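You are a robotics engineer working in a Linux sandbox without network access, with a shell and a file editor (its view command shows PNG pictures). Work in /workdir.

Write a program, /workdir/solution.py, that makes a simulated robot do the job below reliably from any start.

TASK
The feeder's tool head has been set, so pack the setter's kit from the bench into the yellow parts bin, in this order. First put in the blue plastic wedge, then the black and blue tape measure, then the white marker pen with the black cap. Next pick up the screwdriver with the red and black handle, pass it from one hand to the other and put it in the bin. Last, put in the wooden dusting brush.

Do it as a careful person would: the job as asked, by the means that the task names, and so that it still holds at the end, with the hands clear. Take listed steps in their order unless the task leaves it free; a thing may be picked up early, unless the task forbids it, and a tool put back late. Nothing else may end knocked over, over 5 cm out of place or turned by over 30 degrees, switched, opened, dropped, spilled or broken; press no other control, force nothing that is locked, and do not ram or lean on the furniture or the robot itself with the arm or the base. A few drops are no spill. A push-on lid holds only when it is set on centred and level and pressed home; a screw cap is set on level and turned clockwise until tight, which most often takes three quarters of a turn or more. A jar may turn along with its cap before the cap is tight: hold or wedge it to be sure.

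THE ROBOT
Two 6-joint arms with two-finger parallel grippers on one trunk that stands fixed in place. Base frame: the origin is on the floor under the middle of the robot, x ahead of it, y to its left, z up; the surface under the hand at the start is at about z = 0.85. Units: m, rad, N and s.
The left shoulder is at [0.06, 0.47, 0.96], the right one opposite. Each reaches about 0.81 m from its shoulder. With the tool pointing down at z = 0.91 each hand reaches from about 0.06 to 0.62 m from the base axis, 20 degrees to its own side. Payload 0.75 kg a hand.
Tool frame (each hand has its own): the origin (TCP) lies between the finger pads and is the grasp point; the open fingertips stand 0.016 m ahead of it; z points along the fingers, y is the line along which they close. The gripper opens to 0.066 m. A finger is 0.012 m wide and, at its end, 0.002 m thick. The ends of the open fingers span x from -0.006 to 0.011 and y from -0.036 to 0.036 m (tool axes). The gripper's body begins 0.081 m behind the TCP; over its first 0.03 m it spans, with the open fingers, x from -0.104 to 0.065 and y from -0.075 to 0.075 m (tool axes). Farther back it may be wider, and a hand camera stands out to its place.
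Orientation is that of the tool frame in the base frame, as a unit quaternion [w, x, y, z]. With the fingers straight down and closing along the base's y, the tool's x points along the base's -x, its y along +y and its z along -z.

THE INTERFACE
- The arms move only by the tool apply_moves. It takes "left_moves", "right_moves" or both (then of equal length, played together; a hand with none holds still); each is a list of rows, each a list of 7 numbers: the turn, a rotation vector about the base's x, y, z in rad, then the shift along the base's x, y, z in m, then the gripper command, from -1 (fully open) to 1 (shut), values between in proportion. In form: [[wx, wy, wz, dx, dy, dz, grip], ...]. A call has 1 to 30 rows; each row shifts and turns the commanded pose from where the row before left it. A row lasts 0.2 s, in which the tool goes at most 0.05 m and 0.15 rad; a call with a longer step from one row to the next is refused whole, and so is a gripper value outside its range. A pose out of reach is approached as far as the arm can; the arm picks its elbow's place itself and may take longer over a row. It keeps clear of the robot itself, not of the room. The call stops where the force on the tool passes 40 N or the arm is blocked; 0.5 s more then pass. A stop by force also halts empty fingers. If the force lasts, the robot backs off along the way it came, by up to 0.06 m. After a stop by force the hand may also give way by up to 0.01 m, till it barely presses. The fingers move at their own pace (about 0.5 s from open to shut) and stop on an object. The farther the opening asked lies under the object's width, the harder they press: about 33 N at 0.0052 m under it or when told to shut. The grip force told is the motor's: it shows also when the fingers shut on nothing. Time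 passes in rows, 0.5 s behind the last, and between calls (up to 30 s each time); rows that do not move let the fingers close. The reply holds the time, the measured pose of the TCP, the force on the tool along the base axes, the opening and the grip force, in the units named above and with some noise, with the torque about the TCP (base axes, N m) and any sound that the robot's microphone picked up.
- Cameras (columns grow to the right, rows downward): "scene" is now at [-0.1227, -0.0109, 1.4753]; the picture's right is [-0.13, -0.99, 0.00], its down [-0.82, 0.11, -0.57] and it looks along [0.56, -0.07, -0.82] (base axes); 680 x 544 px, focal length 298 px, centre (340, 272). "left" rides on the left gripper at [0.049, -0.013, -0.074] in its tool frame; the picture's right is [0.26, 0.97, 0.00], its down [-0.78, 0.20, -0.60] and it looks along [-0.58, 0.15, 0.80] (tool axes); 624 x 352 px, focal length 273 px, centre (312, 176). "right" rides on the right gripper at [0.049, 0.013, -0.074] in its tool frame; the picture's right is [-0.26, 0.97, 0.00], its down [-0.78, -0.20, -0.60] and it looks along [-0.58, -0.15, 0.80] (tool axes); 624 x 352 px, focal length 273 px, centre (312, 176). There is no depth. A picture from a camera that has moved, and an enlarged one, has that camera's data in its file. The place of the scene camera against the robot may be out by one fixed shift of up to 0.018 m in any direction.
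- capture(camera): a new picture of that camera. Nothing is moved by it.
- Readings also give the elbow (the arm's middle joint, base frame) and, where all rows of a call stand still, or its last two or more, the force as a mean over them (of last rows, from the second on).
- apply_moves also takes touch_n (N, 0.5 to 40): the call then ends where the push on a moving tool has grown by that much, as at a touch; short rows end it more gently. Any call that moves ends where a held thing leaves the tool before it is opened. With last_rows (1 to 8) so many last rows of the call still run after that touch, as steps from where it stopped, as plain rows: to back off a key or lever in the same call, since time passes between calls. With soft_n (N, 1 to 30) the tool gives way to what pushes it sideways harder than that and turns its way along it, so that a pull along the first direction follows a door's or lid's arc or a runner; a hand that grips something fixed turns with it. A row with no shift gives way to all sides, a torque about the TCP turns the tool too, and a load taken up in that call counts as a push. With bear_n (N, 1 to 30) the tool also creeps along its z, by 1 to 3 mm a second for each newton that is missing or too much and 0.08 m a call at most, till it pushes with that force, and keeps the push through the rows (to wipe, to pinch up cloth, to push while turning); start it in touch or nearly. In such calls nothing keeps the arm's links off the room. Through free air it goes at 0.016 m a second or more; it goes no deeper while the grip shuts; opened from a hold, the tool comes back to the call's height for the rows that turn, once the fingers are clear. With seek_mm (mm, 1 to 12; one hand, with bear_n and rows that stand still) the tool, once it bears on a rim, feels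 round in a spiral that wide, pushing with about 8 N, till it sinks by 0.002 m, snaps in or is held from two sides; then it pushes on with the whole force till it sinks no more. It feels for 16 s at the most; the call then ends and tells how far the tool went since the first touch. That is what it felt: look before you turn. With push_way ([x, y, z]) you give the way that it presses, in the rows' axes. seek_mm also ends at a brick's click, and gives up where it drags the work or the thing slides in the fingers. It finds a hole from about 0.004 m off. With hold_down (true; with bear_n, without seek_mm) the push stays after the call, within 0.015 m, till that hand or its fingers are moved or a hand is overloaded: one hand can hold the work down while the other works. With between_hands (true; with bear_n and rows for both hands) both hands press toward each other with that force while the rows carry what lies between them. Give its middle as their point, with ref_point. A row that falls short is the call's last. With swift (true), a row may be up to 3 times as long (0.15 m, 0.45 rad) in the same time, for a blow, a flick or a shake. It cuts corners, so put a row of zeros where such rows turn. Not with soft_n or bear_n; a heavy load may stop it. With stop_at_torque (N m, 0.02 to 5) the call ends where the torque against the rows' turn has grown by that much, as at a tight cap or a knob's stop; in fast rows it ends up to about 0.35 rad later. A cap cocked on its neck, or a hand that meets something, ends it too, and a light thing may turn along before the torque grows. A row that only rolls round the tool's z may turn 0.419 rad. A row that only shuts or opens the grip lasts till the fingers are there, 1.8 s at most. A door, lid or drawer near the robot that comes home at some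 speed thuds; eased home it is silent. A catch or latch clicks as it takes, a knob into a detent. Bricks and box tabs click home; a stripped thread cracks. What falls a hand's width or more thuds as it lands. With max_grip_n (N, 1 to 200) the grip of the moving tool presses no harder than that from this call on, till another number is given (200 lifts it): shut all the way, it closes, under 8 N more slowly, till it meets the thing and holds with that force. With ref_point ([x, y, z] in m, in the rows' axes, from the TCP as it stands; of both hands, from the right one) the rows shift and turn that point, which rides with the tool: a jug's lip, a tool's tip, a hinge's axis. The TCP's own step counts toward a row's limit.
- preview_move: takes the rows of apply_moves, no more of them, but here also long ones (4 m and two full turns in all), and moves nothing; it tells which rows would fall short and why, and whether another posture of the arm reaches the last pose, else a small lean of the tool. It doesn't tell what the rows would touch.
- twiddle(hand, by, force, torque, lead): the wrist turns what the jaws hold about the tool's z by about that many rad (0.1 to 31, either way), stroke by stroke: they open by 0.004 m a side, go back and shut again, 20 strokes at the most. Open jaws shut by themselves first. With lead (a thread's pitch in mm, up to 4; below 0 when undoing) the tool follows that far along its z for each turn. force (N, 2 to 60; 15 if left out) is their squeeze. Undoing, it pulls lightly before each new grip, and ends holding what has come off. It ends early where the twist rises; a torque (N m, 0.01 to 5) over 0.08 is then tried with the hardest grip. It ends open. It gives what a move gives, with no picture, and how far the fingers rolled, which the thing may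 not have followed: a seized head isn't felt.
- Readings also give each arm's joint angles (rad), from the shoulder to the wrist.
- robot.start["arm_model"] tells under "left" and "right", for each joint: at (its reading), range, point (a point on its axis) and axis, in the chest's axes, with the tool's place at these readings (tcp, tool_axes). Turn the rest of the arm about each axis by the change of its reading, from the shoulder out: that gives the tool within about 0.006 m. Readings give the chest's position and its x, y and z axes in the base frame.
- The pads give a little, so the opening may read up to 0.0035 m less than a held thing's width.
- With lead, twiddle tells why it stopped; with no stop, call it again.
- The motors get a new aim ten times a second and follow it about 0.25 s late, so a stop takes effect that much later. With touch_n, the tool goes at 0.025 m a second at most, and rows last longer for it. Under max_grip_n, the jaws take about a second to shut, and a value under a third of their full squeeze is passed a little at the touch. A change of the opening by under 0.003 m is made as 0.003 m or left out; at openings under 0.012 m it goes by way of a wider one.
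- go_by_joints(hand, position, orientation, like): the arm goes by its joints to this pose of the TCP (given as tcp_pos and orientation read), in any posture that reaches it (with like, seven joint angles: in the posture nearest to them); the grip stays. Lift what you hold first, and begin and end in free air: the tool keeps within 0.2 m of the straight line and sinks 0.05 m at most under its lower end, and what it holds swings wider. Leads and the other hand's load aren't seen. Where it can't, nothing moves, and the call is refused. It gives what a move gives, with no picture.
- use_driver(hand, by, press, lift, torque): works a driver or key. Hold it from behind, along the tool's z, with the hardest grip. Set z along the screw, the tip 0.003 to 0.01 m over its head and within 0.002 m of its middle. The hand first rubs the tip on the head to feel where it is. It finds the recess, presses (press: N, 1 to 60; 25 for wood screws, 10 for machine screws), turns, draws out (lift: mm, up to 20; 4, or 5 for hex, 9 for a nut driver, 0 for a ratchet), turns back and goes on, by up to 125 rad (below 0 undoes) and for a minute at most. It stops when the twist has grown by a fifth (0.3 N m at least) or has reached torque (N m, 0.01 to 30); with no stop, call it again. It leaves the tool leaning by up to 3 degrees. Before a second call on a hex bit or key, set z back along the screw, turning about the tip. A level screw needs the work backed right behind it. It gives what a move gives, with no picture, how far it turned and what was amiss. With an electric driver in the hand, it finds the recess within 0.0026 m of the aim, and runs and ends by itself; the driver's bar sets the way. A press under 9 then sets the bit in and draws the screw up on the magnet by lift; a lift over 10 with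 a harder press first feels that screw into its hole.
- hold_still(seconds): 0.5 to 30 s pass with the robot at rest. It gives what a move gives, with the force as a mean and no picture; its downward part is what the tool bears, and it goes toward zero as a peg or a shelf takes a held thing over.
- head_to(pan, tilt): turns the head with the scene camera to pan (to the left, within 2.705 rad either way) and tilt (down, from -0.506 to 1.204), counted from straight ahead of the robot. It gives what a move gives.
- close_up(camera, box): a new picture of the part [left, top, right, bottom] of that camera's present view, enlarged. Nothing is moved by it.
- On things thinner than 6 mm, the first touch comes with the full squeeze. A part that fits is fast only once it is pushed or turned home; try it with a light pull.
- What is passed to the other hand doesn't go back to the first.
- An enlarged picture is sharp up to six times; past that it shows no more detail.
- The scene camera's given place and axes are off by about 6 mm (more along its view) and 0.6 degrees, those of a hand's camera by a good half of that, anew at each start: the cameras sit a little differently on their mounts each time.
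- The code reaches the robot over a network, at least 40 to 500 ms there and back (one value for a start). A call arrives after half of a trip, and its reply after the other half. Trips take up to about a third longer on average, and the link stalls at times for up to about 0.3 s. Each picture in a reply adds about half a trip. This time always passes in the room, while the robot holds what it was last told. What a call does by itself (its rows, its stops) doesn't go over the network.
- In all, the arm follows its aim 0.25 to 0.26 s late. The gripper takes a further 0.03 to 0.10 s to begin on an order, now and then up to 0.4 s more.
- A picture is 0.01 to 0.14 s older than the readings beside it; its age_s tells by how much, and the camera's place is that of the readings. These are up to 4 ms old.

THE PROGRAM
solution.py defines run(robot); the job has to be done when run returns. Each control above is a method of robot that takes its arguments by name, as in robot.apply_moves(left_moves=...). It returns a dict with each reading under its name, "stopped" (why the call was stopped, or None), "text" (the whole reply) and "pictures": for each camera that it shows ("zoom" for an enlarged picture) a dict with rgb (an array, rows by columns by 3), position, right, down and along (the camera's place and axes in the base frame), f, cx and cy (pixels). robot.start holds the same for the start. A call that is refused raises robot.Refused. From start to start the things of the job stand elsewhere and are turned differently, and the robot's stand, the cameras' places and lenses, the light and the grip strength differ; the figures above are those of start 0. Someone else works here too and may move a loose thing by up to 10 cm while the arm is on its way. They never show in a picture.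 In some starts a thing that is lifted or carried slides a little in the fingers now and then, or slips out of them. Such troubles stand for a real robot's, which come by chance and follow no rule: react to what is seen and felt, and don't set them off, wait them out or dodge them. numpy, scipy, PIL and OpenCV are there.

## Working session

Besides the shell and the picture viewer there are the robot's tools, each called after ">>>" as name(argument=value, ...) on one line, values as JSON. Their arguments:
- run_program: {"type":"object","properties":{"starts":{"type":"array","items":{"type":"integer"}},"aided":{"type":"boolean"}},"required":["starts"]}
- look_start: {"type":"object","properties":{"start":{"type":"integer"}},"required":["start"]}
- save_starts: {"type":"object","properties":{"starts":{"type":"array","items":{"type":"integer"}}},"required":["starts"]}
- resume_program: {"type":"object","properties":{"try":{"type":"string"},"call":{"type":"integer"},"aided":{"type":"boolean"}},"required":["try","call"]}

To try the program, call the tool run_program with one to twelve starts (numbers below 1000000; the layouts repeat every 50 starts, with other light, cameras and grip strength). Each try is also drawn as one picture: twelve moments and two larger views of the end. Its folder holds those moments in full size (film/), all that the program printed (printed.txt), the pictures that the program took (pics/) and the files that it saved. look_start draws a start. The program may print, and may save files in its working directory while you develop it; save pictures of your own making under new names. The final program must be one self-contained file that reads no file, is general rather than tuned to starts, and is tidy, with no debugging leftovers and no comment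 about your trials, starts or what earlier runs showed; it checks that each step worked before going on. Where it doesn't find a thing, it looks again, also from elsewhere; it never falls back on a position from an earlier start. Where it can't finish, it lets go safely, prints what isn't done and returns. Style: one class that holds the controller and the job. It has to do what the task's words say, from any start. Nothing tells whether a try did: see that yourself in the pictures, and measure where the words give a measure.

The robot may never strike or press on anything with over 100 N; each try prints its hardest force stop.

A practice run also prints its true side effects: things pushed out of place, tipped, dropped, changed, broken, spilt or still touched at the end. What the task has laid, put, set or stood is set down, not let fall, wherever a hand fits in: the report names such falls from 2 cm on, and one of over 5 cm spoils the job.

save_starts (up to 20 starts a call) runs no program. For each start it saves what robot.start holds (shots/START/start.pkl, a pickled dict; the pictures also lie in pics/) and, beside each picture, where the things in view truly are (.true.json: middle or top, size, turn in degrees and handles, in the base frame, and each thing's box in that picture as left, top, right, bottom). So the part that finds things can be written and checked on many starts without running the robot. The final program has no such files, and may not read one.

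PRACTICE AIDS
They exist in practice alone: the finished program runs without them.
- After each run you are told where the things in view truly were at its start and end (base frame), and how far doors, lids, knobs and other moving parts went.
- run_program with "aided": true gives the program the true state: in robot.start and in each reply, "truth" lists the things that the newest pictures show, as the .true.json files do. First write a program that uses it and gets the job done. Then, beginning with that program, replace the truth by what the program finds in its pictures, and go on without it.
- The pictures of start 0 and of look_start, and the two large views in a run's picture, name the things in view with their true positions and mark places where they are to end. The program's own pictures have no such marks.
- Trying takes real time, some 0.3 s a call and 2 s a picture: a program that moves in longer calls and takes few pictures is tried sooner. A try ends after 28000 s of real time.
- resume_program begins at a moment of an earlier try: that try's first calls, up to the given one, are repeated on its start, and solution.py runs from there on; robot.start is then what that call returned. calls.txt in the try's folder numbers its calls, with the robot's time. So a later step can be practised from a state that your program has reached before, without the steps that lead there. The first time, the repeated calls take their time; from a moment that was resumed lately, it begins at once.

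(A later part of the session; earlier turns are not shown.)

```bash
cd /workdir && python3 -c "
import json,pickle
for i in range(20):
    d=pickle.load(open(f'shots/{i}/start.pkl','rb'))
    T={}
    for c in ['left','right','scene']:
        for t in json.load(open(f'shots/{i}/pics/000_{c}.true.json'))['things']:
            if 'size' in t: T[t['name']]=t
            else: print('   ??',c,t)
    print(i,'L',d['left_tcp_pos'],'R',d['right_tcp_pos'],d['head pan, tilt'],d['pictures']['scene']['position'], d['pictures']['scene']['f'],d['pictures']['left']['f'])
    for n in sorted(T):
        t=T[n]; print('  %-6s'%n[:6],t['centre'],t['yaw'],t['foot_top_z'],t.get('handles',[''])[0])
"
```

```text
0 L [0.2665, 0.1158, 1.1617] R [0.2576, -0.1334, 1.1616] [-0.129, 0.969] [-0.1227 -0.0109  1.4753] 297.7 273.3
  cross  [0.367, -0.378, 0.865] 179.0 [0.85, 0.881] [0.423, -0.379, 0.865]
  dustin [0.535, 0.206, 0.873] -85.0 [0.85, 0.896] 
  marker [0.26, 0.243, 0.859] -126.0 [0.85, 0.868] 
  parts  [0.402, -0.069, 0.912] 25.0 [0.85, 0.975] [0.451, -0.173, 0.915]
  pile w [0.396, 0.224, 0.861] 5.0 [0.85, 0.872] 
  tape m [0.366, -0.259, 0.883] -43.0 [0.85, 0.917] 
   ?? left {'name': 'pile ticket', 'centre': [0.53, -0.4, 0.85], 'corners': [[0.571, -0.339, 0.851], [0.495, -0.335, 0.85], [0.489, -0.461, 0.85], [0.565, -0.465, 0.85]], 'top_z': 0.851, 'own_corners': [[0.495, -0.335, 0.85], [0.489, -0.461, 0.85], [0.565, -0.465, 0.85], [0.571, -0.339, 0.851]], 'lies_open': 1.0}
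   ?? left {'name': 'pile ticket', 'centre': [0.53, -0.25, 0.85], 'corners': [[0.57, -0.312, 0.851], [0.566, -0.185, 0.85], [0.49, -0.188, 0.85], [0.494, -0.315, 0.85]], 'top_z': 0.851, 'own_corners': [[0.49, -0.188, 0.85], [0.494, -0.315, 0.85], [0.57, -0.312, 0.851], [0.566, -0.185, 0.85]], 'lies_open': 1.0}
   ?? right {'name': 'pile ticket', 'centre': [0.53, -0.4, 0.85], 'corners': [[0.571, -0.339, 0.851], [0.495, -0.335, 0.85], [0.489, -0.461, 0.85], [0.565, -0.465, 0.85]], 'top_z': 0.851, 'own_corners': [[0.495, -0.335, 0.85], [0.489, -0.461, 0.85], [0.565, -0.465, 0.85], [0.571, -0.339, 0.851]], 'lies_open': 1.0, 'box': [344, 148, 422, 194]}
   ?? right {'name': 'pile ticket', 'centre': [0.53, -0.25, 0.85], 'corners': [[0.57, -0.312, 0.851], [0.566, -0.185, 0.85], [0.49, -0.188, 0.85], [0.494, -0.315, 0.85]], 'top_z': 0.851, 'own_corners': [[0.49, -0.188, 0.85], [0.494, -0.315, 0.85], [0.57, -0.312, 0.851], [0.566, -0.185, 0.85]], 'lies_open': 1.0}
   ?? scene {'name': 'pile ticket', 'centre': [0.53, -0.4, 0.85], 'corners': [[0.571, -0.339, 0.851], [0.495, -0.335, 0.85], [0.489, -0.461, 0.85], [0.565, -0.465, 0.85]], 'top_z': 0.851, 'own_corners': [[0.495, -0.335, 0.85], [0.489, -0.461, 0.85], [0.565, -0.465, 0.85], [0.571, -0.339, 0.851]], 'lies_open': 1.0, 'box': [462, 177, 514, 199]}
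   ?? scene {'name': 'pile ticket', 'centre': [0.53, -0.25, 0.85], 'corners': [[0.57, -0.312, 0.851], [0.566, -0.185, 0.85], [0.49, -0.188, 0.85], [0.494, -0.315, 0.85]], 'top_z': 0.851, 'own_corners': [[0.49, -0.188, 0.85], [0.494, -0.315, 0.85], [0.57, -0.312, 0.851], [0.566, -0.185, 0.85]], 'lies_open': 1.0, 'box': [407, 177, 458, 198]}
1 L [0.2639, 0.1212, 1.1616] R [0.3006, -0.4703, 1.1585] [0.009, 1.011] [-1.2530e-01  7.0000e-04  1.4719e+00] 325.0 273.3
  cross  [0.383, -0.373, 0.865] 23.0 [0.85, 0.881] [0.331, -0.395, 0.865]
  dustin [0.51, 0.315, 0.873] 161.0 [0.85, 0.896] 
  marker [0.382, 0.424, 0.859] -127.0 [0.85, 0.868] 
  parts  [0.372, -0.045, 0.912] -114.0 [0.85, 0.975] [0.267, 0.001, 0.915]
  pile w [0.502, 0.203, 0.861] 148.0 [0.85, 0.872] 
  tape m [0.462, -0.229, 0.883] 69.0 [0.85, 0.917] 
  ticket [0.55, -0.57, 0.855] -86.0 [0.85, 0.861] 
2 L [0.2972, 0.1936, 1.1624] R [0.3002, -0.4701, 1.158] [0.272, 0.908] [-0.1204  0.0241  1.4808] 343.6 273.3
  cross  [0.474, -0.181, 0.865] -175.0 [0.85, 0.881] [0.53, -0.176, 0.865]
  dustin [0.579, 0.408, 0.873] 7.0 [0.85, 0.896] 
  marker [0.395, 0.377, 0.859] 142.0 [0.85, 0.868] 
  parts  [0.48, 0.05, 0.912] -90.0 [0.85, 0.975] [0.366, 0.05, 0.915]
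  pile w [0.582, 0.199, 0.861] -137.0 [0.85, 0.872] 
  tape m [0.464, -0.08, 0.883] 121.0 [0.85, 0.917] 
3 L [0.2558, 0.1361, 1.1843] R [0.2683, -0.1111, 1.1617] [-0.183, 0.806] [-0.1118 -0.0176  1.4902] 270.1 273.3
  cross  [0.5, -0.435, 0.865] 83.0 [0.85, 0.881] [0.493, -0.491, 0.865]
  dustin [0.633, 0.207, 0.873] 79.0 [0.85, 0.896] 
  marker [0.471, 0.29, 0.859] -28.0 [0.85, 0.868] 
  parts  [0.562, -0.006, 0.912] -107.0 [0.85, 0.975] [0.452, 0.027, 0.915]
  pile w [0.461, 0.193, 0.861] 12.0 [0.85, 0.872] 
  tape m [0.349, -0.178, 0.883] 138.0 [0.85, 0.917] 
   ?? left {'name': 'pile ticket', 'centre': [0.53, -0.3, 0.85], 'corners': [[0.57, -0.362, 0.851], [0.566, -0.235, 0.85], [0.49, -0.238, 0.85], [0.494, -0.365, 0.85]], 'top_z': 0.851, 'own_corners': [[0.49, -0.238, 0.85], [0.494, -0.365, 0.85], [0.57, -0.362, 0.851], [0.566, -0.235, 0.85]], 'lies_open': 1.0}
   ?? right {'name': 'pile ticket', 'centre': [0.53, -0.3, 0.85], 'corners': [[0.57, -0.362, 0.851], [0.566, -0.235, 0.85], [0.49, -0.238, 0.85], [0.494, -0.365, 0.85]], 'top_z': 0.851, 'own_corners': [[0.49, -0.238, 0.85], [0.494, -0.365, 0.85], [0.57, -0.362, 0.851], [0.566, -0.235, 0.85]], 'lies_open': 1.0, 'box': [221, 189, 295, 231]}
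   ?? scene {'name': 'pile ticket', 'centre': [0.53, -0.3, 0.85], 'corners': [[0.57, -0.362, 0.851], [0.566, -0.235, 0.85], [0.49, -0.238, 0.85], [0.494, -0.365, 0.85]], 'top_z': 0.851, 'own_corners': [[0.49, -0.238, 0.85], [0.494, -0.365, 0.85], [0.57, -0.362, 0.851], [0.566, -0.235, 0.85]], 'lies_open': 1.0, 'box': [367, 271, 413, 294]}
4 L [0.2658, 0.1164, 1.1616] R [0.2682, -0.1106, 1.1613] [-0.195, 0.73] [-0.1074 -0.0197  1.4978] 298.1 273.3
  cross  [0.37, -0.398, 0.865] 36.0 [0.85, 0.881] [0.324, -0.431, 0.865]
  dustin [0.561, 0.181, 0.873] -178.0 [0.85, 0.896] 
  marker [0.394, 0.271, 0.859] -15.0 [0.85, 0.868] 
  parts  [0.422, -0.002, 0.912] 88.0 [0.85, 0.975] [0.536, -0.007, 0.915]
  pile w [0.409, 0.164, 0.861] -13.0 [0.85, 0.872] 
  tape m [0.371, -0.146, 0.883] -40.0 [0.85, 0.917] 
   ?? left {'name': 'pile ticket', 'centre': [0.58, -0.4, 0.85], 'corners': [[0.621, -0.339, 0.851], [0.545, -0.335, 0.85], [0.539, -0.461, 0.85], [0.615, -0.465, 0.85]], 'top_z': 0.851, 'own_corners': [[0.545, -0.335, 0.85], [0.539, -0.461, 0.85], [0.615, -0.465, 0.85], [0.621, -0.339, 0.851]], 'lies_open': 1.0}
   ?? right {'name': 'pile ticket', 'centre': [0.58, -0.4, 0.85], 'corners': [[0.621, -0.339, 0.851], [0.545, -0.335, 0.85], [0.539, -0.461, 0.85], [0.615, -0.465, 0.85]], 'top_z': 0.851, 'own_corners': [[0.545, -0.335, 0.85], [0.539, -0.461, 0.85], [0.615, -0.465, 0.85], [0.621, -0.339, 0.851]], 'lies_open': 1.0, 'box': [370, 167, 443, 205]}
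   ?? scene {'name': 'pile ticket', 'centre': [0.58, -0.4, 0.85], 'corners': [[0.621, -0.339, 0.851], [0.545, -0.335, 0.85], [0.539, -0.461, 0.85], [0.615, -0.465, 0.85]], 'top_z': 0.851, 'own_corners': [[0.545, -0.335, 0.85], [0.539, -0.461, 0.85], [0.615, -0.465, 0.85], [0.621, -0.339, 0.851]], 'lies_open': 1.0, 'box': [462, 193, 517, 214]}
5 L [0.2876, 0.2078, 1.162] R [0.3005, -0.4701, 1.1588] [-0.017, 0.923] [-0.1184 -0.0016  1.4793] 350.0 273.3
  cross  [0.457, -0.138, 0.865] 179.0 [0.85, 0.881] [0.513, -0.139, 0.865]
  dustin [0.592, 0.223, 0.873] 133.0 [0.85, 0.896] 
  marker [0.446, 0.284, 0.859] -124.0 [0.85, 0.868] 
  parts  [0.525, 0.027, 0.912] 68.0 [0.85, 0.975] [0.631, -0.016, 0.915]
  pile w [0.559, 0.401, 0.861] 109.0 [0.85, 0.872] 
  tape m [0.303, -0.287, 0.883] -43.0 [0.85, 0.917] 
  ticket [0.6, -0.57, 0.855] -86.0 [0.85, 0.861] 
6 L [0.2709, 0.1054, 1.1614] R [0.2622, -0.1235, 1.1615] [0.035, 0.824] [-0.1113  0.0033  1.4885] 323.4 273.3
  cross  [0.41, -0.376, 0.865] -176.0 [0.85, 0.881] [0.466, -0.372, 0.865]
  dustin [0.567, 0.23, 0.873] -69.0 [0.85, 0.896] 
  marker [0.335, 0.197, 0.859] -76.0 [0.85, 0.868] 
  parts  [0.462, 0.009, 0.912] -177.0 [0.85, 0.975] [0.456, 0.123, 0.915]
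  pile w [0.384, 0.344, 0.861] -172.0 [0.85, 0.872] 
  tape m [0.412, -0.289, 0.883] -142.0 [0.85, 0.917] 
7 L [0.2582, 0.1325, 1.1612] R [0.2712, -0.1032, 1.1613] [-0.086, 0.691] [-0.1037 -0.0088  1.5017] 288.6 273.3
  cross  [0.483, -0.424, 0.865] 69.0 [0.85, 0.881] [0.463, -0.477, 0.865]
  dustin [0.586, 0.23, 0.873] 88.0 [0.85, 0.896] 
  marker [0.381, 0.276, 0.859] 17.0 [0.85, 0.868] 
  parts  [0.472, 0.067, 0.912] -94.0 [0.85, 0.975] [0.358, 0.074, 0.915]
  pile w [0.429, 0.382, 0.861] -155.0 [0.85, 0.872] 
  tape m [0.361, -0.273, 0.883] -4.0 [0.85, 0.917] 
   ?? left {'name': 'pile ticket', 'centre': [0.58, -0.35, 0.85], 'corners': [[0.62, -0.412, 0.851], [0.616, -0.285, 0.85], [0.54, -0.288, 0.85], [0.544, -0.415, 0.85]], 'top_z': 0.851, 'own_corners': [[0.54, -0.288, 0.85], [0.544, -0.415, 0.85], [0.62, -0.412, 0.851], [0.616, -0.285, 0.85]], 'lies_open': 1.0}
   ?? right {'name': 'pile ticket', 'centre': [0.58, -0.35, 0.85], 'corners': [[0.62, -0.412, 0.851], [0.616, -0.285, 0.85], [0.54, -0.288, 0.85], [0.544, -0.415, 0.85]], 'top_z': 0.851, 'own_corners': [[0.54, -0.288, 0.85], [0.544, -0.415, 0.85], [0.62, -0.412, 0.851], [0.616, -0.285, 0.85]], 'lies_open': 1.0, 'box': [221, 177, 299, 220]}
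   ?? scene {'name': 'pile ticket', 'centre': [0.58, -0.35, 0.85], 'corners': [[0.62, -0.412, 0.851], [0.616, -0.285, 0.85], [0.54, -0.288, 0.85], [0.544, -0.415, 0.85]], 'top_z': 0.851, 'own_corners': [[0.54, -0.288, 0.85], [0.544, -0.415, 0.85], [0.62, -0.412, 0.851], [0.616, -0.285, 0.85]], 'lies_open': 1.0, 'box': [423, 296, 464, 311]}
8 L [0.27, 0.1069, 1.1608] R [0.3083, -0.1747, 1.1617] [0.035, 0.642] [-0.1009  0.0037  1.5067] 254.3 273.3
  cross  [0.495, -0.363, 0.865] 97.0 [0.85, 0.881] [0.501, -0.419, 0.865]
  dustin [0.576, 0.178, 0.873] 109.0 [0.85, 0.896] 
  marker [0.352, 0.302, 0.859] -95.0 [0.85, 0.868] 
  parts  [0.412, -0.069, 0.912] 9.0 [0.85, 0.975] [0.43, -0.182, 0.915]
  pile w [0.455, 0.242, 0.861] -91.0 [0.85, 0.872] 
  tape m [0.386, -0.429, 0.883] -53.0 [0.85, 0.917] 
9 L [0.2697, 0.1086, 1.161] R [0.2706, -0.1043, 1.161] [-0.035, 0.642] [-0.1009 -0.0037  1.5068] 333.5 273.3
  cross  [0.513, -0.309, 0.865] -93.0 [0.85, 0.881] [0.516, -0.253, 0.865]
  dustin [0.553, 0.345, 0.873] -32.0 [0.85, 0.896] 
  marker [0.378, 0.325, 0.859] 78.0 [0.85, 0.868] 
  parts  [0.512, -0.066, 0.912] 102.0 [0.85, 0.975] [0.624, -0.042, 0.915]
  pile w [0.512, 0.211, 0.861] -99.0 [0.85, 0.872] 
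  tape m [0.411, -0.39, 0.883] -4.0 [0.85, 0.917] 
10 L [0.271, 0.1038, 1.1612] R [0.2551, -0.1385, 1.1622] [-0.133, 0.949] [-0.1211 -0.0114  1.477 ] 321.2 273.3
  cross  [0.452, -0.363, 0.865] 92.0 [0.85, 0.881] [0.454, -0.42, 0.865]
  dustin [0.54, 0.294, 0.873] 79.0 [0.85, 0.896] 
  marker [0.336, 0.287, 0.859] -156.0 [0.85, 0.868] 
  parts  [0.311, -0.026, 0.912] -153.0 [0.85, 0.975] [0.258, 0.076, 0.915]
  pile w [0.529, 0.116, 0.861] 173.0 [0.85, 0.872] 
  tape m [0.241, -0.385, 0.883] 104.0 [0.85, 0.917] 
11 L [0.2779, 0.0857, 1.1611] R [0.2693, -0.1078, 1.1615] [-0.187, 0.771] [-0.1096 -0.0185  1.4936] 292.8 273.3
  cross  [0.583, -0.318, 0.865] 100.0 [0.85, 0.881] [0.593, -0.374, 0.865]
  dustin [0.676, 0.278, 0.873] -59.0 [0.85, 0.896] 
  marker [0.428, 0.16, 0.859] -135.0 [0.85, 0.868] 
  parts  [0.428, -0.086, 0.912] -7.0 [0.85, 0.975] [0.413, -0.2, 0.915]
  pile w [0.528, 0.279, 0.861] 160.0 [0.85, 0.872] 
  tape m [0.415, -0.302, 0.883] -89.0 [0.85, 0.917] 
   ?? left {'name': 'pile ticket', 'centre': [0.58, -0.4, 0.85], 'corners': [[0.621, -0.339, 0.851], [0.545, -0.335, 0.85], [0.539, -0.461, 0.85], [0.615, -0.465, 0.85]], 'top_z': 0.851, 'own_corners': [[0.545, -0.335, 0.85], [0.539, -0.461, 0.85], [0.615, -0.465, 0.85], [0.621, -0.339, 0.851]], 'lies_open': 1.0}
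   ?? right {'name': 'pile ticket', 'centre': [0.58, -0.4, 0.85], 'corners': [[0.621, -0.339, 0.851], [0.545, -0.335, 0.85], [0.539, -0.461, 0.85], [0.615, -0.465, 0.85]], 'top_z': 0.851, 'own_corners': [[0.545, -0.335, 0.85], [0.539, -0.461, 0.85], [0.615, -0.465, 0.85], [0.621, -0.339, 0.851]], 'lies_open': 1.0, 'box': [360, 168, 438, 210]}
   ?? scene {'name': 'pile ticket', 'centre': [0.58, -0.4, 0.85], 'corners': [[0.621, -0.339, 0.851], [0.545, -0.335, 0.85], [0.539, -0.461, 0.85], [0.615, -0.465, 0.85]], 'top_z': 0.851, 'own_corners': [[0.545, -0.335, 0.85], [0.539, -0.461, 0.85], [0.615, -0.465, 0.85], [0.621, -0.339, 0.851]], 'lies_open': 1.0, 'box': [513, 221, 561, 248]}
12 L [0.2855, 0.2092, 1.1621] R [0.3004, -0.4698, 1.1589] [0.253, 0.958] [-0.1239  0.0214  1.4762] 283.0 273.3
  cross  [0.43, -0.239, 0.865] -143.0 [0.85, 0.881] [0.475, -0.205, 0.865]
  dustin [0.577, 0.399, 0.873] 77.0 [0.85, 0.896] 
  marker [0.356, 0.458, 0.859] 49.0 [0.85, 0.868] 
  parts  [0.416, 0.077, 0.912] 88.0 [0.85, 0.975] [0.53, 0.073, 0.915]
  pile w [0.417, 0.222, 0.861] -178.0 [0.85, 0.872] 
  tape m [0.4, -0.117, 0.883] -177.0 [0.85, 0.917] 
  ticket [0.6, -0.57, 0.855] -86.0 [0.85, 0.861] 
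13 L [0.2752, 0.093, 1.1608] R [0.2624, -0.1229, 1.1616] [0.091, 0.866] [-0.1146  0.0085  1.4844] 253.3 273.3
  cross  [0.405, -0.338, 0.865] -125.0 [0.85, 0.881] [0.438, -0.292, 0.865]
  dustin [0.551, 0.183, 0.873] -83.0 [0.85, 0.896] 
  marker [0.348, 0.186, 0.859] 1.0 [0.85, 0.868] 
  parts  [0.502, -0.08, 0.912] -23.0 [0.85, 0.975] [0.458, -0.186, 0.915]
  pile w [0.368, 0.326, 0.861] 141.0 [0.85, 0.872] 
  tape m [0.268, -0.301, 0.883] -79.0 [0.85, 0.917] 
   ?? left {'name': 'pile ticket', 'centre': [0.53, -0.3, 0.85], 'corners': [[0.57, -0.362, 0.851], [0.566, -0.235, 0.85], [0.49, -0.238, 0.85], [0.494, -0.365, 0.85]], 'top_z': 0.851, 'own_corners': [[0.49, -0.238, 0.85], [0.494, -0.365, 0.85], [0.57, -0.362, 0.851], [0.566, -0.235, 0.85]], 'lies_open': 1.0}
   ?? right {'name': 'pile ticket', 'centre': [0.53, -0.3, 0.85], 'corners': [[0.57, -0.362, 0.851], [0.566, -0.235, 0.85], [0.49, -0.238, 0.85], [0.494, -0.365, 0.85]], 'top_z': 0.851, 'own_corners': [[0.49, -0.238, 0.85], [0.494, -0.365, 0.85], [0.57, -0.362, 0.851], [0.566, -0.235, 0.85]], 'lies_open': 1.0, 'box': [229, 173, 295, 215]}
   ?? scene {'name': 'pile ticket', 'centre': [0.53, -0.3, 0.85], 'corners': [[0.57, -0.362, 0.851], [0.566, -0.235, 0.85], [0.49, -0.238, 0.85], [0.494, -0.365, 0.85]], 'top_z': 0.851, 'own_corners': [[0.49, -0.238, 0.85], [0.494, -0.365, 0.85], [0.57, -0.362, 0.851], [0.566, -0.235, 0.85]], 'lies_open': 1.0, 'box': [405, 205, 455, 226]}
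14 L [0.2715, 0.1044, 1.1616] R [0.2615, -0.1254, 1.1611] [-0.044, 0.932] [-0.1191 -0.0038  1.4785] 323.4 273.3
  cross  [0.418, -0.441, 0.865] -114.0 [0.85, 0.881] [0.441, -0.389, 0.865]
  dustin [0.525, 0.207, 0.873] -91.0 [0.85, 0.896] 
  marker [0.416, 0.175, 0.859] -8.0 [0.85, 0.868] 
  parts  [0.465, -0.076, 0.912] -27.0 [0.85, 0.975] [0.412, -0.178, 0.915]
  pile w [0.4, 0.379, 0.861] 167.0 [0.85, 0.872] 
  tape m [0.301, -0.321, 0.883] 149.0 [0.85, 0.917] 
15 L [0.3039, 0.1822, 1.1616] R [0.2728, -0.0997, 1.1611] [-0.168, 1.004] [-0.1259 -0.0137  1.4725] 293.2 273.3
  cross  [0.419, -0.265, 0.865] 63.0 [0.85, 0.881] [0.394, -0.316, 0.865]
  dustin [0.535, 0.301, 0.873] -97.0 [0.85, 0.896] 
  marker [0.265, 0.287, 0.859] -86.0 [0.85, 0.868] 
  parts  [0.461, 0.035, 0.912] 14.0 [0.85, 0.975] [0.489, -0.076, 0.915]
  pile w [0.457, 0.324, 0.861] -77.0 [0.85, 0.872] 
  tape m [0.274, -0.376, 0.883] -68.0 [0.85, 0.917] 
   ?? left {'name': 'pile ticket', 'centre': [0.58, -0.5, 0.85], 'corners': [[0.621, -0.439, 0.851], [0.545, -0.435, 0.85], [0.539, -0.561, 0.85], [0.615, -0.565, 0.85]], 'top_z': 0.851, 'own_corners': [[0.545, -0.435, 0.85], [0.539, -0.561, 0.85], [0.615, -0.565, 0.85], [0.621, -0.439, 0.851]], 'lies_open': 1.0}
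   ?? left {'name': 'pile ticket', 'centre': [0.58, -0.35, 0.85], 'corners': [[0.62, -0.412, 0.851], [0.616, -0.285, 0.85], [0.54, -0.288, 0.85], [0.544, -0.415, 0.85]], 'top_z': 0.851, 'own_corners': [[0.54, -0.288, 0.85], [0.544, -0.415, 0.85], [0.62, -0.412, 0.851], [0.616, -0.285, 0.85]], 'lies_open': 1.0}
   ?? right {'name': 'pile ticket', 'centre': [0.58, -0.5, 0.85], 'corners': [[0.621, -0.439, 0.851], [0.545, -0.435, 0.85], [0.539, -0.561, 0.85], [0.615, -0.565, 0.85]], 'top_z': 0.851, 'own_corners': [[0.545, -0.435, 0.85], [0.539, -0.561, 0.85], [0.615, -0.565, 0.85], [0.621, -0.439, 0.851]], 'lies_open': 1.0, 'box': [295, 173, 369, 213]}
   ?? right {'name': 'pile ticket', 'centre': [0.58, -0.35, 0.85], 'corners': [[0.62, -0.412, 0.851], [0.616, -0.285, 0.85], [0.54, -0.288, 0.85], [0.544, -0.415, 0.85]], 'top_z': 0.851, 'own_corners': [[0.54, -0.288, 0.85], [0.544, -0.415, 0.85], [0.62, -0.412, 0.851], [0.616, -0.285, 0.85]], 'lies_open': 1.0, 'box': [379, 162, 438, 203]}
   ?? scene {'name': 'pile ticket', 'centre': [0.58, -0.5, 0.85], 'corners': [[0.621, -0.439, 0.851], [0.545, -0.435, 0.85], [0.539, -0.561, 0.85], [0.615, -0.565, 0.85]], 'top_z': 0.851, 'own_corners': [[0.545, -0.435, 0.85], [0.539, -0.561, 0.85], [0.615, -0.565, 0.85], [0.621, -0.439, 0.851]], 'lies_open': 1.0, 'box': [454, 255, 503, 271]}
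   ?? scene {'name': 'pile ticket', 'centre': [0.58, -0.35, 0.85], 'corners': [[0.62, -0.412, 0.851], [0.616, -0.285, 0.85], [0.54, -0.288, 0.85], [0.544, -0.415, 0.85]], 'top_z': 0.851, 'own_corners': [[0.54, -0.288, 0.85], [0.544, -0.415, 0.85], [0.62, -0.412, 0.851], [0.616, -0.285, 0.85]], 'lies_open': 1.0, 'box': [408, 256, 455, 275]}
16 L [0.2556, 0.1366, 1.1618] R [0.3002, -0.4696, 1.1582] [-0.08, 0.742] [-0.1064 -0.0081  1.4965] 308.0 273.3
  cross  [0.381, -0.413, 0.865] -158.0 [0.85, 0.881] [0.433, -0.392, 0.865]
  dustin [0.59, 0.215, 0.873] -72.0 [0.85, 0.896] 
  marker [0.375, 0.341, 0.859] 149.0 [0.85, 0.868] 
  parts  [0.374, 0.059, 0.912] 179.0 [0.85, 0.975] [0.375, 0.173, 0.915]
  pile w [0.507, 0.225, 0.861] 79.0 [0.85, 0.872] 
  tape m [0.436, -0.19, 0.883] -83.0 [0.85, 0.917] 
17 L [0.2695, 0.1073, 1.1616] R [0.2597, -0.1286, 1.1616] [-0.185, 0.855] [-0.1151 -0.0172  1.4855] 273.4 273.3
  cross  [0.444, -0.439, 0.865] 133.0 [0.85, 0.881] [0.483, -0.48, 0.865]
  dustin [0.615, 0.234, 0.873] 104.0 [0.85, 0.896] 
  marker [0.336, 0.119, 0.859] 90.0 [0.85, 0.868] 
  parts  [0.533, -0.008, 0.912] 12.0 [0.85, 0.975] [0.557, -0.12, 0.915]
  pile w [0.446, 0.322, 0.861] -62.0 [0.85, 0.872] 
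  tape m [0.482, -0.251, 0.883] 112.0 [0.85, 0.917] 
   ?? left {'name': 'wiping cloth', 'centre': [0.617, 0.498, 0.851], 'corners': [[0.715, 0.381, 0.851], [0.712, 0.618, 0.851], [0.511, 0.618, 0.851], [0.514, 0.381, 0.851]], 'top_z': 0.852, 'own_corners': [[0.511, 0.618, 0.851], [0.514, 0.381, 0.851], [0.715, 0.381, 0.851], [0.712, 0.618, 0.851]], 'lies_open': 1.0, 'box': [206, 154, 350, 251]}
   ?? right {'name': 'wiping cloth', 'centre': [0.617, 0.498, 0.851], 'corners': [[0.715, 0.381, 0.851], [0.712, 0.618, 0.851], [0.511, 0.618, 0.851], [0.514, 0.381, 0.851]], 'top_z': 0.852, 'own_corners': [[0.511, 0.618, 0.851], [0.514, 0.381, 0.851], [0.715, 0.381, 0.851], [0.712, 0.618, 0.851]], 'lies_open': 1.0}
   ?? scene {'name': 'wiping cloth', 'centre': [0.617, 0.498, 0.851], 'corners': [[0.715, 0.381, 0.851], [0.712, 0.618, 0.851], [0.511, 0.618, 0.851], [0.514, 0.381, 0.851]], 'top_z': 0.852, 'own_corners': [[0.511, 0.618, 0.851], [0.514, 0.381, 0.851], [0.715, 0.381, 0.851], [0.712, 0.618, 0.851]], 'lies_open': 1.0, 'box': [94, 241, 204, 292]}
18 L [0.3007, 0.4696, 1.1586] R [0.2557, -0.1377, 1.1618] [-0.044, 0.754] [-0.1071 -0.0043  1.4952] 328.2 273.3
  cross  [0.451, -0.428, 0.865] 97.0 [0.85, 0.881] [0.458, -0.484, 0.865]
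  dustin [0.554, 0.185, 0.873] 122.0 [0.85, 0.896] 
  marker [0.401, 0.201, 0.859] -78.0 [0.85, 0.868] 
  parts  [0.51, -0.132, 0.912] -142.0 [0.85, 0.975] [0.439, -0.042, 0.915]
  pile w [0.447, 0.345, 0.861] -173.0 [0.85, 0.872] 
  tape m [0.301, -0.348, 0.883] -81.0 [0.85, 0.917] 
   ?? left {'name': 'pile ticket', 'centre': [0.58, -0.4, 0.85], 'corners': [[0.621, -0.339, 0.851], [0.545, -0.335, 0.85], [0.539, -0.461, 0.85], [0.615, -0.465, 0.85]], 'top_z': 0.851, 'own_corners': [[0.545, -0.335, 0.85], [0.539, -0.461, 0.85], [0.615, -0.465, 0.85], [0.621, -0.339, 0.851]], 'lies_open': 1.0}
   ?? right {'name': 'pile ticket', 'centre': [0.58, -0.4, 0.85], 'corners': [[0.621, -0.339, 0.851], [0.545, -0.335, 0.85], [0.539, -0.461, 0.85], [0.615, -0.465, 0.85]], 'top_z': 0.851, 'own_corners': [[0.545, -0.335, 0.85], [0.539, -0.461, 0.85], [0.615, -0.465, 0.85], [0.621, -0.339, 0.851]], 'lies_open': 1.0, 'box': [341, 162, 415, 207]}
   ?? scene {'name': 'pile ticket', 'centre': [0.58, -0.4, 0.85], 'corners': [[0.621, -0.339, 0.851], [0.545, -0.335, 0.85], [0.539, -0.461, 0.85], [0.615, -0.465, 0.85]], 'top_z': 0.851, 'own_corners': [[0.545, -0.335, 0.85], [0.539, -0.461, 0.85], [0.615, -0.465, 0.85], [0.621, -0.339, 0.851]], 'lies_open': 1.0, 'box': [443, 293, 492, 312]}
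19 L [0.2993, 0.1901, 1.1623] R [0.3002, -0.4701, 1.1577] [0.003, 0.665] [-1.0200e-01  4.0000e-04  1.5044e+00] 305.3 273.3
  cross  [0.493, -0.213, 0.865] -98.0 [0.85, 0.881] [0.5, -0.157, 0.865]
  dustin [0.527, 0.386, 0.873] -171.0 [0.85, 0.896] 
  marker [0.356, 0.401, 0.859] -84.0 [0.85, 0.868] 
  parts  [0.488, 0.084, 0.912] 100.0 [0.85, 0.975] [0.601, 0.104, 0.915]
  pile w [0.446, 0.286, 0.861] -10.0 [0.85, 0.872] 
  tape m [0.402, -0.282, 0.883] 47.0 [0.85, 0.917] 
  ticket [0.6, -0.57, 0.855] -86.0 [0.85, 0.861] 
```

```bash
mkdir -p /workdir/dev && cd /workdir && cat > dev/lib0.py <<'EOF'
import numpy as np, cv2, time, pickle
from scipy.spatial.transform import Rotation as Rot
np.set_printoptions(precision=4, suppress=True, linewidth=160)
DOWN=np.array([[-1,0,0],[0,1,0],[0,0,-1.]])
def rv(v): return Rot.from_rotvec(np.array(v,float)).as_matrix()
def Rq(q): return Rot.from_quat([q[1],q[2],q[3],q[0]]).as_matrix()
class C:
    def __init__(s,robot):
        s.r=robot; s.o=robot.start; s.g={'left':-1,'right':-1}
        s.cmd={h:s.pose(h) for h in s.g}
    def pose(s,h): return np.array(s.o[h+'_tcp_pos']),Rq(s.o[h+'_orientation'])
    def rows(s,h,p,R,n):
        p0,R0=s.cmd[h]
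        w=Rot.from_matrix(R@R0.T).as_rotvec()
        return [[*(w/n),*((p-p0)/n),s.g[h]] for _ in range(n)]
    def go(s,step=0.04,rstep=0.13,hold=0,kw={},**T):
        n=1
        for h,(p,R) in T.items():
            p0,R0=s.cmd[h]
            n=max(n,int(np.ceil(np.linalg.norm(np.array(p)-p0)/step)),int(np.ceil(Rot.from_matrix(R@R0.T).magnitude()/rstep)))
        rows={h:s.rows(h,np.array(p,float),R,n)+[[0]*6+[s.g[h]]]*hold for h,(p,R) in T.items()}
        for i in range(0,n+hold,30):
            t=time.time()
            s.o=s.r.apply_moves(**{h+'_moves':[[float(x) for x in r] for r in v[i:i+30]] for h,v in rows.items()},**kw)
        for h,(p,R) in T.items():
            s.cmd[h]=(np.array(p,float),R)
            q,Q=s.pose(h)
            print('%.1f'%s.o['t'],h,np.array(p),'err',(q-p)*1000,np.degrees(Rot.from_matrix(Q@R.T).as_rotvec()).round(1),'F',s.o[h+'_force'],'gap',s.o[h+'_finger_gap'],s.o['stopped'],list(s.o.get('pictures',{})))
        return s.o
def proj(pic,P):
    d=np.array(P,float)-pic['position']
    z=d@pic['along']
    return np.stack([pic['cx']+pic['f']*(d@pic['right'])/z,pic['cy']+pic['f']*(d@pic['down'])/z],-1)
EOF
cat > dev/e1.py <<'EOF'
def run(robot):
    c=C(robot)
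    print(robot.start.get('truth'))
    o=c.go(left=([0.25,0.47,1.16],DOWN),right=([0.25,-0.47,1.16],DOWN))
    print(o['text'])
    o=robot.head_to(pan=0,tilt=0.85); print(o['text'][-300:], list(o.get('pictures',{})))
    o=robot.capture(camera='scene'); print(o.keys(), o['text'][-300:])
    pic=o['pictures']['scene']
    for t in o['truth']['things'] if isinstance(o['truth'],dict) else o['truth']:
        if 'size' not in t: continue
        u=proj(pic,t['centre']); w=80 if 'bin' in t['name'] else 56
        z=robot.close_up(camera='scene',box=[int(u[0]-w),int(u[1]-w*.8),int(u[0]+w),int(u[1]+w*.8)])
        print(t['name'],{k:(v if k!='rgb' else v.shape) for k,v in z['pictures']['zoom'].items()})
    # gripper views
    P=np.array([0.33,-0.15,1.12])
    robot.head_to(pan=-0.3,tilt=0.6)
    def shot():
        o=robot.capture(camera='scene'); pic=o['pictures']['scene']
        p,R=c.pose('right'); u=proj(pic,p-0.08*R[:,2]); w=100
        robot.close_up(camera='scene',box=[int(u[0]-w),int(u[1]-w),int(u[0]+w),int(u[1]+w)])
        print('pose',p,c.o['right_orientation'])
    T=rv([0,0.6,0])
    c.go(right=(P,T@DOWN),hold=2); shot()
    c.go(right=(P,T@rv([0,0,np.pi/2])@DOWN),hold=2); shot()
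    c.g['right']=0
    c.go(right=(P,T@DOWN),hold=2); shot()
    c.go(right=(P,rv([0,0.6-np.pi/2,0])@DOWN),hold=2); shot()
    print(robot.preview_move(right_moves=[[0,0,0,0.5,0,0,0]])['text'])
EOF
cat dev/lib0.py dev/e1.py > solution.py
```

```text
(no output)
```

>>> run_program(starts=[1], aided=true)

```text
start 1: the program ran to its end; ended at 28 s after 24 calls; force stops 0; side effects: none; picture: runs/003_start1/film.png
truly, at the start (base frame, m): pile wedge middle [0.502, 0.203, 0.861], turned 148.0 degrees; parts bin middle [0.372, -0.045, 0.912], turned -114.0 degrees; tape measure middle [0.462, -0.229, 0.883], turned 69.0 degrees; marker pen middle [0.382, 0.424, 0.859], turned -127.0 degrees; cross screwdriver middle [0.383, -0.373, 0.865], turned 23.0 degrees; dusting brush middle [0.51, 0.315, 0.873], turned 161.0 degrees; pile ticket middle [0.53, -0.4, 0.85], its own corners [[0.495, -0.335, 0.85], [0.489, -0.461, 0.85], [0.565, -0.465, 0.85], [0.571, -0.339, 0.851]], 100% lying open; ticket pad middle [0.55, -0.57, 0.855], turned -86.0 degrees; pile ticket middle [0.53, -0.25, 0.85], its own corners [[0.49, -0.188, 0.85], [0.494, -0.315, 0.85], [0.57, -0.312, 0.851], [0.566, -0.185, 0.85]], 100% lying open
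truly, at the end (base frame, m): pile wedge middle [0.502, 0.203, 0.861], turned 148.0 degrees; parts bin middle [0.372, -0.045, 0.912], turned -114.0 degrees; tape measure middle [0.462, -0.229, 0.883], turned 69.0 degrees; marker pen middle [0.382, 0.424, 0.859], turned -127.0 degrees; cross screwdriver middle [0.383, -0.373, 0.865], turned 23.0 degrees; dusting brush middle [0.51, 0.315, 0.873], turned 161.0 degrees; pile ticket middle [0.53, -0.25, 0.85], its own corners [[0.49, -0.188, 0.85], [0.494, -0.315, 0.85], [0.57, -0.312, 0.851], [0.566, -0.185, 0.85]], 100% lying open; pile ticket middle [0.53, -0.4, 0.85], its own corners [[0.495, -0.335, 0.85], [0.489, -0.461, 0.85], [0.565, -0.465, 0.85], [0.571, -0.339, 0.851]], 100% lying open; rubber stamp middle [0.65, -0.25, 0.889], turned -85.0 degrees
rgb': (544, 680, 3)}
parts bin {'position': array([-0.1133,  0.0001,  1.4857]), 'right': array([ 0.0004, -1.    ,  0.    ]), 'down': array([-0.7529, -0.0003, -0.6581]), 'along': array([ 0.6581,  0.0002, -0.7529]), 'f': 1381.1, 'cx': 259.2, 'cy': 250.8, 'age_s': 0.112, 'rgb': (544, 680, 3)}
tape measure {'position': array([-0.1133,  0.0001,  1.4857]), 'right': array([ 0.0004, -1.    ,  0.    ]), 'down': array([-0.7529, -0.0003, -0.6581]), 'along': array([ 0.6581,  0.0002, -0.7529]), 'f': 1964.2, 'cx': -198.0, 'cy': 362.7, 'age_s': 0.101, 'rgb': (544, 680, 3)}
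marker pen {'position': array([-0.1133,  0.0001,  1.4857]), 'right': array([ 0.0004, -1.    ,  0.    ]), 'down': array([-0.7529, -0.0003, -0.6581]), 'along': array([ 0.6581,  0.0002, -0.7529]), 'f': 1973.0, 'cx': 1390.4, 'cy': 177.9, 'age_s': 0.09, 'rgb': (544, 680, 3)}
cross screwdriver {'position': array([-0.1133,  0.0001,  1.4857]), 'right': array([ 0.0004, -1.    ,  0.    ]), 'down': array([-0.7529, -0.0003, -0.6581]), 'along': array([ 0.6581,  0.0002, -0.7529]), 'f': 1964.2, 'cx': -578.8, 'cy': 187.4, 'age_s': 0.086, 'rgb': (544, 680, 3)}
dusting brush {'position': array([-0.1133,  0.0001,  1.4857]), 'right': array([ 0.0004, -1.    ,  0.    ]), 'down': array([-0.7529, -0.0003, -0.6581]), 'along': array([ 0.6581,  0.0002, -0.7529]), 'f': 1964.2, 'cx': 1053.2, 'cy': 423.1, 'age_s': 0.089, 'rgb': (544, 680, 3)}
ticket pad {'position': array([-0.1133,  0.0001,  1.4857]), 'right': array([ 0.0004, -1.    ,  0.    ]), 'down': array([-0.7529, -0.0003, -0.6581]), 'along': array([ 0.6581,  0.0002, -0.7529]), 'f': 1973.0, 'cx': -892.5, 'cy': 457.2, 'age_s': 0.094, 'rgb': (544, 680, 3)}
12.0 right [ 0.33 -0.15  1.12] err [-14.8 -55.5   4.7] [-0.3 -6.5 -0. ] F [-15.0, -12.1, -11.4] gap 0.0661 None []
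pose [ 0.3152 -0.2055  1.1247] [-0.241, 0.001, 0.971, -0.002]
16.9 right [ 0.33 -0.15  1.12] err [-14.6 -54.    6.1] [ 5.   0.4 -4. ] F [-11.6, -6.1, -5.6] gap 0.0661 None []
pose [ 0.3154 -0.204   1.1261] [-0.174, -0.659, 0.688, 0.248]
21.7 right [ 0.33 -0.15  1.12] err [-13.4 -53.8   3.9] [ 0.  -6.5  0.1] F [-4.7, -3.3, -2.0] gap 0.0329 None []
pose [ 0.3166 -0.2038  1.1239] [-0.241, -0.001, 0.971, 0.0]
26.5 right [ 0.33 -0.15  1.12] err [-13.7 -49.9  -1.7] [-1.7 -5.6  0. ] F [3.1, 13.9, 3.7] gap 0.0329 None []
pose [ 0.3163 -0.1999  1.1183] [0.509, -0.007, 0.86, -0.013]
right hand would fall short: row 1 (row 1: the arm is stretched; short by 0.1 m and 0.0 rad; no clear posture reaches the last pose from here)
```

```bash
cd /workdir; ls runs/003_start1 runs/003_start1/pics | head -70; cat runs/003_start1/calls.txt | cut -c1-200; grep -v "^\[{" runs/003_start1/printed.txt | cut -c1-250 | head -45
```

```text
runs/003_start1:
calls.txt
film
film.png
pics
printed.txt
solution.py

runs/003_start1/pics:
000_left.json
000_left.png
000_right.json
000_right.png
000_scene.json
000_scene.png
003_scene.json
003_scene.png
004_zoom.json
004_zoom.png
005_zoom.json
005_zoom.png
006_zoom.json
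006_zoom.png
007_zoom.json
007_zoom.png
008_zoom.json
008_zoom.png
009_zoom.json
009_zoom.png
010_zoom.json
010_zoom.png
014_scene.json
014_scene.png
015_zoom.json
015_zoom.png
017_scene.json
017_scene.png
018_zoom.json
018_zoom.png
020_scene.json
020_scene.png
021_zoom.json
021_zoom.png
023_scene.json
023_scene.png
024_zoom.json
024_zoom.png
1 2.5 s apply_moves
2 3.9 s head_to
3 4.2 s capture
4 4.8 s close_up
5 5.2 s close_up
6 5.7 s close_up
7 6.2 s close_up
8 6.8 s close_up
9 7.3 s close_up
10 7.9 s close_up
11 9.6 s head_to
12 12.0 s apply_moves
13 12.3 s capture
14 12.9 s close_up
15 16.9 s apply_moves
16 17.2 s capture
17 17.7 s close_up
18 21.7 s apply_moves
19 22.0 s capture
20 22.5 s close_up
21 26.5 s apply_moves
22 26.8 s capture
23 27.4 s close_up
24 27.9 s preview_move
2.5 left [0.25 0.47 1.16] err [2.4 2.8 3.2] [-0.6  0.2  0. ] F [10.6, 0.4, 9.9] gap 0.0661 None []
2.5 right [ 0.25 -0.47  1.16] err [ 4.9 -0.4  0.5] [-0.1  0.3 -0.2] F [10.9, -1.6, 7.9] gap 0.0661 None []
t: 2.5
left_tcp_pos: [0.2524, 0.4728, 1.1632]
left_orientation: [-0.002, 0.0, 1.0, -0.005]
left_force: [10.6, 0.4, 9.9]
left_torque: [0.0, -0.42, 0.05]
left_finger_gap: 0.0661
left_finger_force: 0.1
left_joint angles: [-0.026, -0.482, 0.0, 1.679, 0.012, 1.95, -0.024]
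left_elbow: [-0.0261, 0.468, 1.2531]
right_tcp_pos: [0.2549, -0.4704, 1.1605]
right_orientation: [-0.003, 0.002, 1.0, -0.001]
right_force: [10.9, -1.6, 7.9]
right_torque: [0.05, -0.35, 0.08]
right_finger_gap: 0.0661
right_finger_force: 0.0
right_joint angles: [0.0, -0.475, 0.0, 1.682, -0.002, 1.941, 0.002]
right_elbow: [-0.0241, -0.4699, 1.2541]
left joints allow a turn about the tool's z of: [2.967, -2.967]
right joints allow a turn about the tool's z of: [2.967, -2.967]
chest position: [0.0, 0.0001, 0.9599]
chest axes: [[1.0, 0.0, 0.0], [0.0, 1.0, 0.0], [0.0, 0.0, 1.0]]
head pan, tilt: [0.009, 1.011]
.34, 0.06]
right_finger_gap: 0.0661
right_finger_force: 0.0
right_joint angles: [0.002, -0.476, 0.0, 1.684, -0.002, 1.941, 0.003]
right_elbow: [-0.0247, -0.4701, 1.2539]
chest position: [0.0, 0.0001, 0.9599]
chest axes: [[1.0, 0.0, 0.0], [0.0, 1.0, 0.0], [0.0, 0.0, 1.0]]
head pan, tilt: [0.0, 0.852] []
dict_keys(['stopped', 'text', 'taken', 'truth', 'pictures']) taken
pile wedge {'position': array([-0.1133,  0.0001,  1.4857]), 'right': array([ 0.0004, -1.    ,  0.    ]), 'down': array([-0.7529, -0.0003, -0.6581]), 'along': array([ 0.6581,  0.0002, -0.7529]), 'f': 1964.2, 'cx': 799.4, 'cy': 392.9, 'age_s': 0.089, '
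parts bin {'position': array([-0.1133,  0.0001,  1.4857]), 'right': array([ 0.0004, -1.    ,  0.    ]), 'down': array([-0.7529, -0.0003, -0.6581]), 'along': array([ 0.6581,  0.0002, -0.7529]), 'f': 1381.1, 'cx': 259.2, 'cy': 250.8, 'age_s': 0.112, 'r
tape measure {'position': array([-0.1133,  0.0001,  1.4857]), 'right': array([ 0.0004, -1.    ,  0.    ]), 'down': array([-0.7529, -0.0003, -0.6581]), 'along': array([ 0.6581,  0.0002, -0.7529]), 'f': 1964.2, 'cx': -198.0, 'cy': 362.7, 'age_s': 0.101
marker pen {'position': array([-0.1133,  0.0001,  1.4857]), 'right': array([ 0.0004, -1.    ,  0.    ]), 'down': array([-0.7529, -0.0003, -0.6581]), 'along': array([ 0.6581,  0.0002, -0.7529]), 'f': 1973.0, 'cx': 1390.4, 'cy': 177.9, 'age_s': 0.09, '
cross screwdriver {'position': array([-0.1133,  0.0001,  1.4857]), 'right': array([ 0.0004, -1.    ,  0.    ]), 'down': array([-0.7529, -0.0003, -0.6581]), 'along': array([ 0.6581,  0.0002, -0.7529]), 'f': 1964.2, 'cx': -578.8, 'cy': 187.4, 'age_s': 
dusting brush {'position': array([-0.1133,  0.0001,  1.4857]), 'right': array([ 0.0004, -1.    ,  0.    ]), 'down': array([-0.7529, -0.0003, -0.6581]), 'along': array([ 0.6581,  0.0002, -0.7529]), 'f': 1964.2, 'cx': 1053.2, 'cy': 423.1, 'age_s': 0.08
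ticket pad {'position': array([-0.1133,  0.0001,  1.4857]), 'right': array([ 0.0004, -1.    ,  0.    ]), 'down': array([-0.7529, -0.0003, -0.6581]), 'along': array([ 0.6581,  0.0002, -0.7529]), 'f': 1973.0, 'cx': -892.5, 'cy': 457.2, 'age_s': 0.094, 
12.0 right [ 0.33 -0.15  1.12] err [-14.8 -55.5   4.7] [-0.3 -6.5 -0. ] F [-15.0, -12.1, -11.4] gap 0.0661 None []
pose [ 0.3152 -0.2055  1.1247] [-0.241, 0.001, 0.971, -0.002]
16.9 right [ 0.33 -0.15  1.12] err [-14.6 -54.    6.1] [ 5.   0.4 -4. ] F [-11.6, -6.1, -5.6] gap 0.0661 None []
pose [ 0.3154 -0.204   1.1261] [-0.174, -0.659, 0.688, 0.248]
21.7 right [ 0.33 -0.15  1.12] err [-13.4 -53.8   3.9] [ 0.  -6.5  0.1] F [-4.7, -3.3, -2.0] gap 0.0329 None []
```

View /workdir/runs/003_start1/film.png

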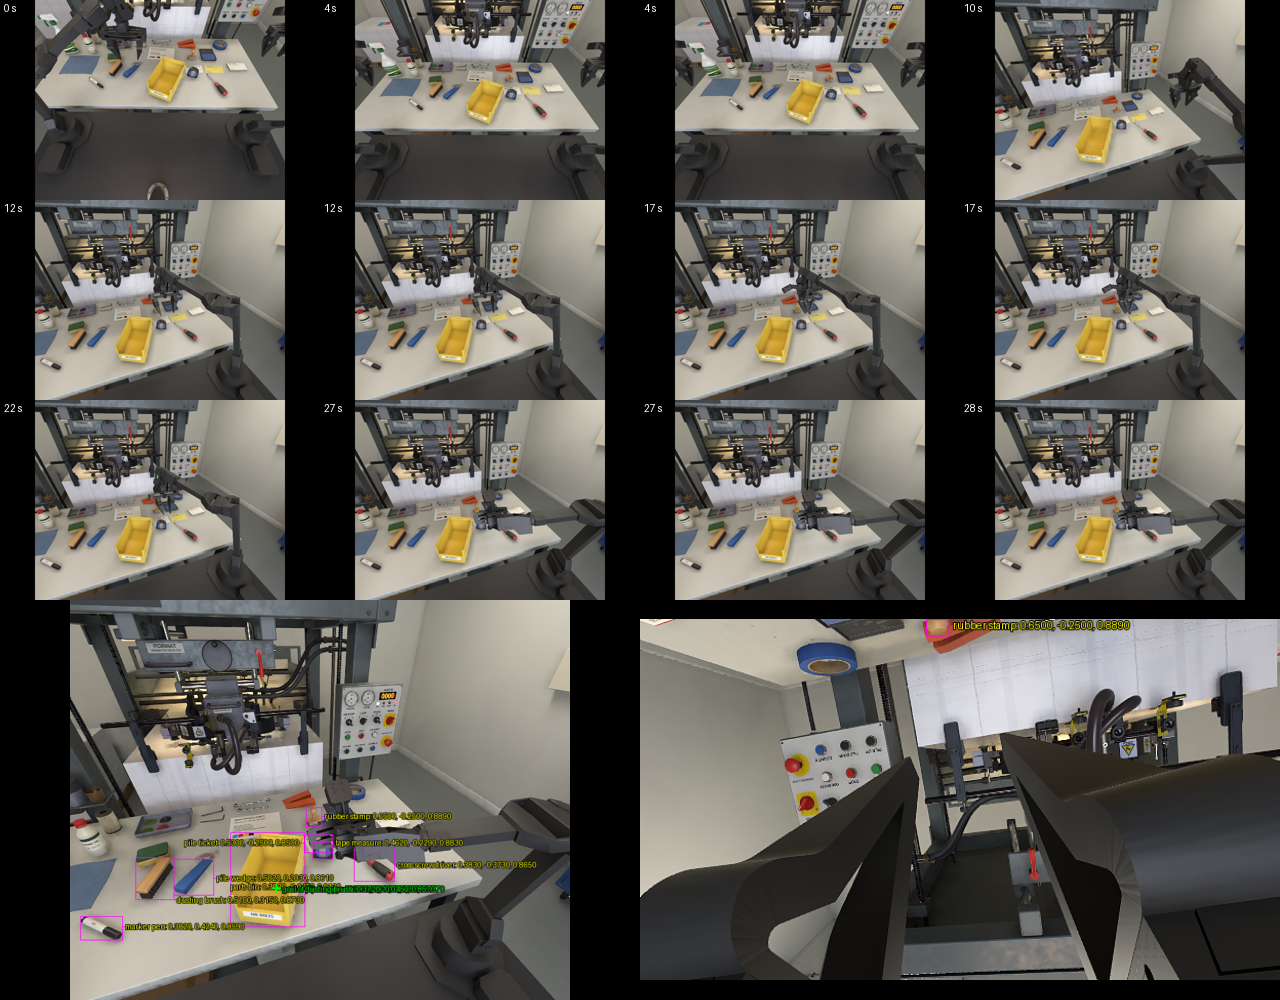

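```bash
cd /workdir && cat > dev/mont.py <<'EOF'
import sys,cv2,numpy as np
out,cols,w=sys.argv[1],int(sys.argv[2]),int(sys.argv[3])
ims=[cv2.imread(f) for f in sys.argv[4:]]
ims=[cv2.resize(i,(w,int(i.shape[0]*w/i.shape[1])),interpolation=cv2.INTER_AREA) for i in ims]
h=max(i.shape[0] for i in ims)
ims=[np.pad(i,((0,h-i.shape[0]),(0,0),(0,0))) for i in ims]
for i,f in zip(ims,sys.argv[4:]): cv2.putText(i,f.split('/')[-1][:-4],(3,14),0,0.45,(255,0,255),1)
while len(ims)%cols: ims.append(ims[0]*0)
cv2.imwrite(out,np.vstack([np.hstack(ims[i:i+cols]) for i in range(0,len(ims),cols)]))
EOF
P=runs/003_start1/pics; python3 dev/mont.py tmp/a.png 3 500 $P/00[4-9]_zoom.png; python3 dev/mont.py tmp/b.png 2 540 $P/0{15,18,21,24}_zoom.png
```

```text
(no output)
```

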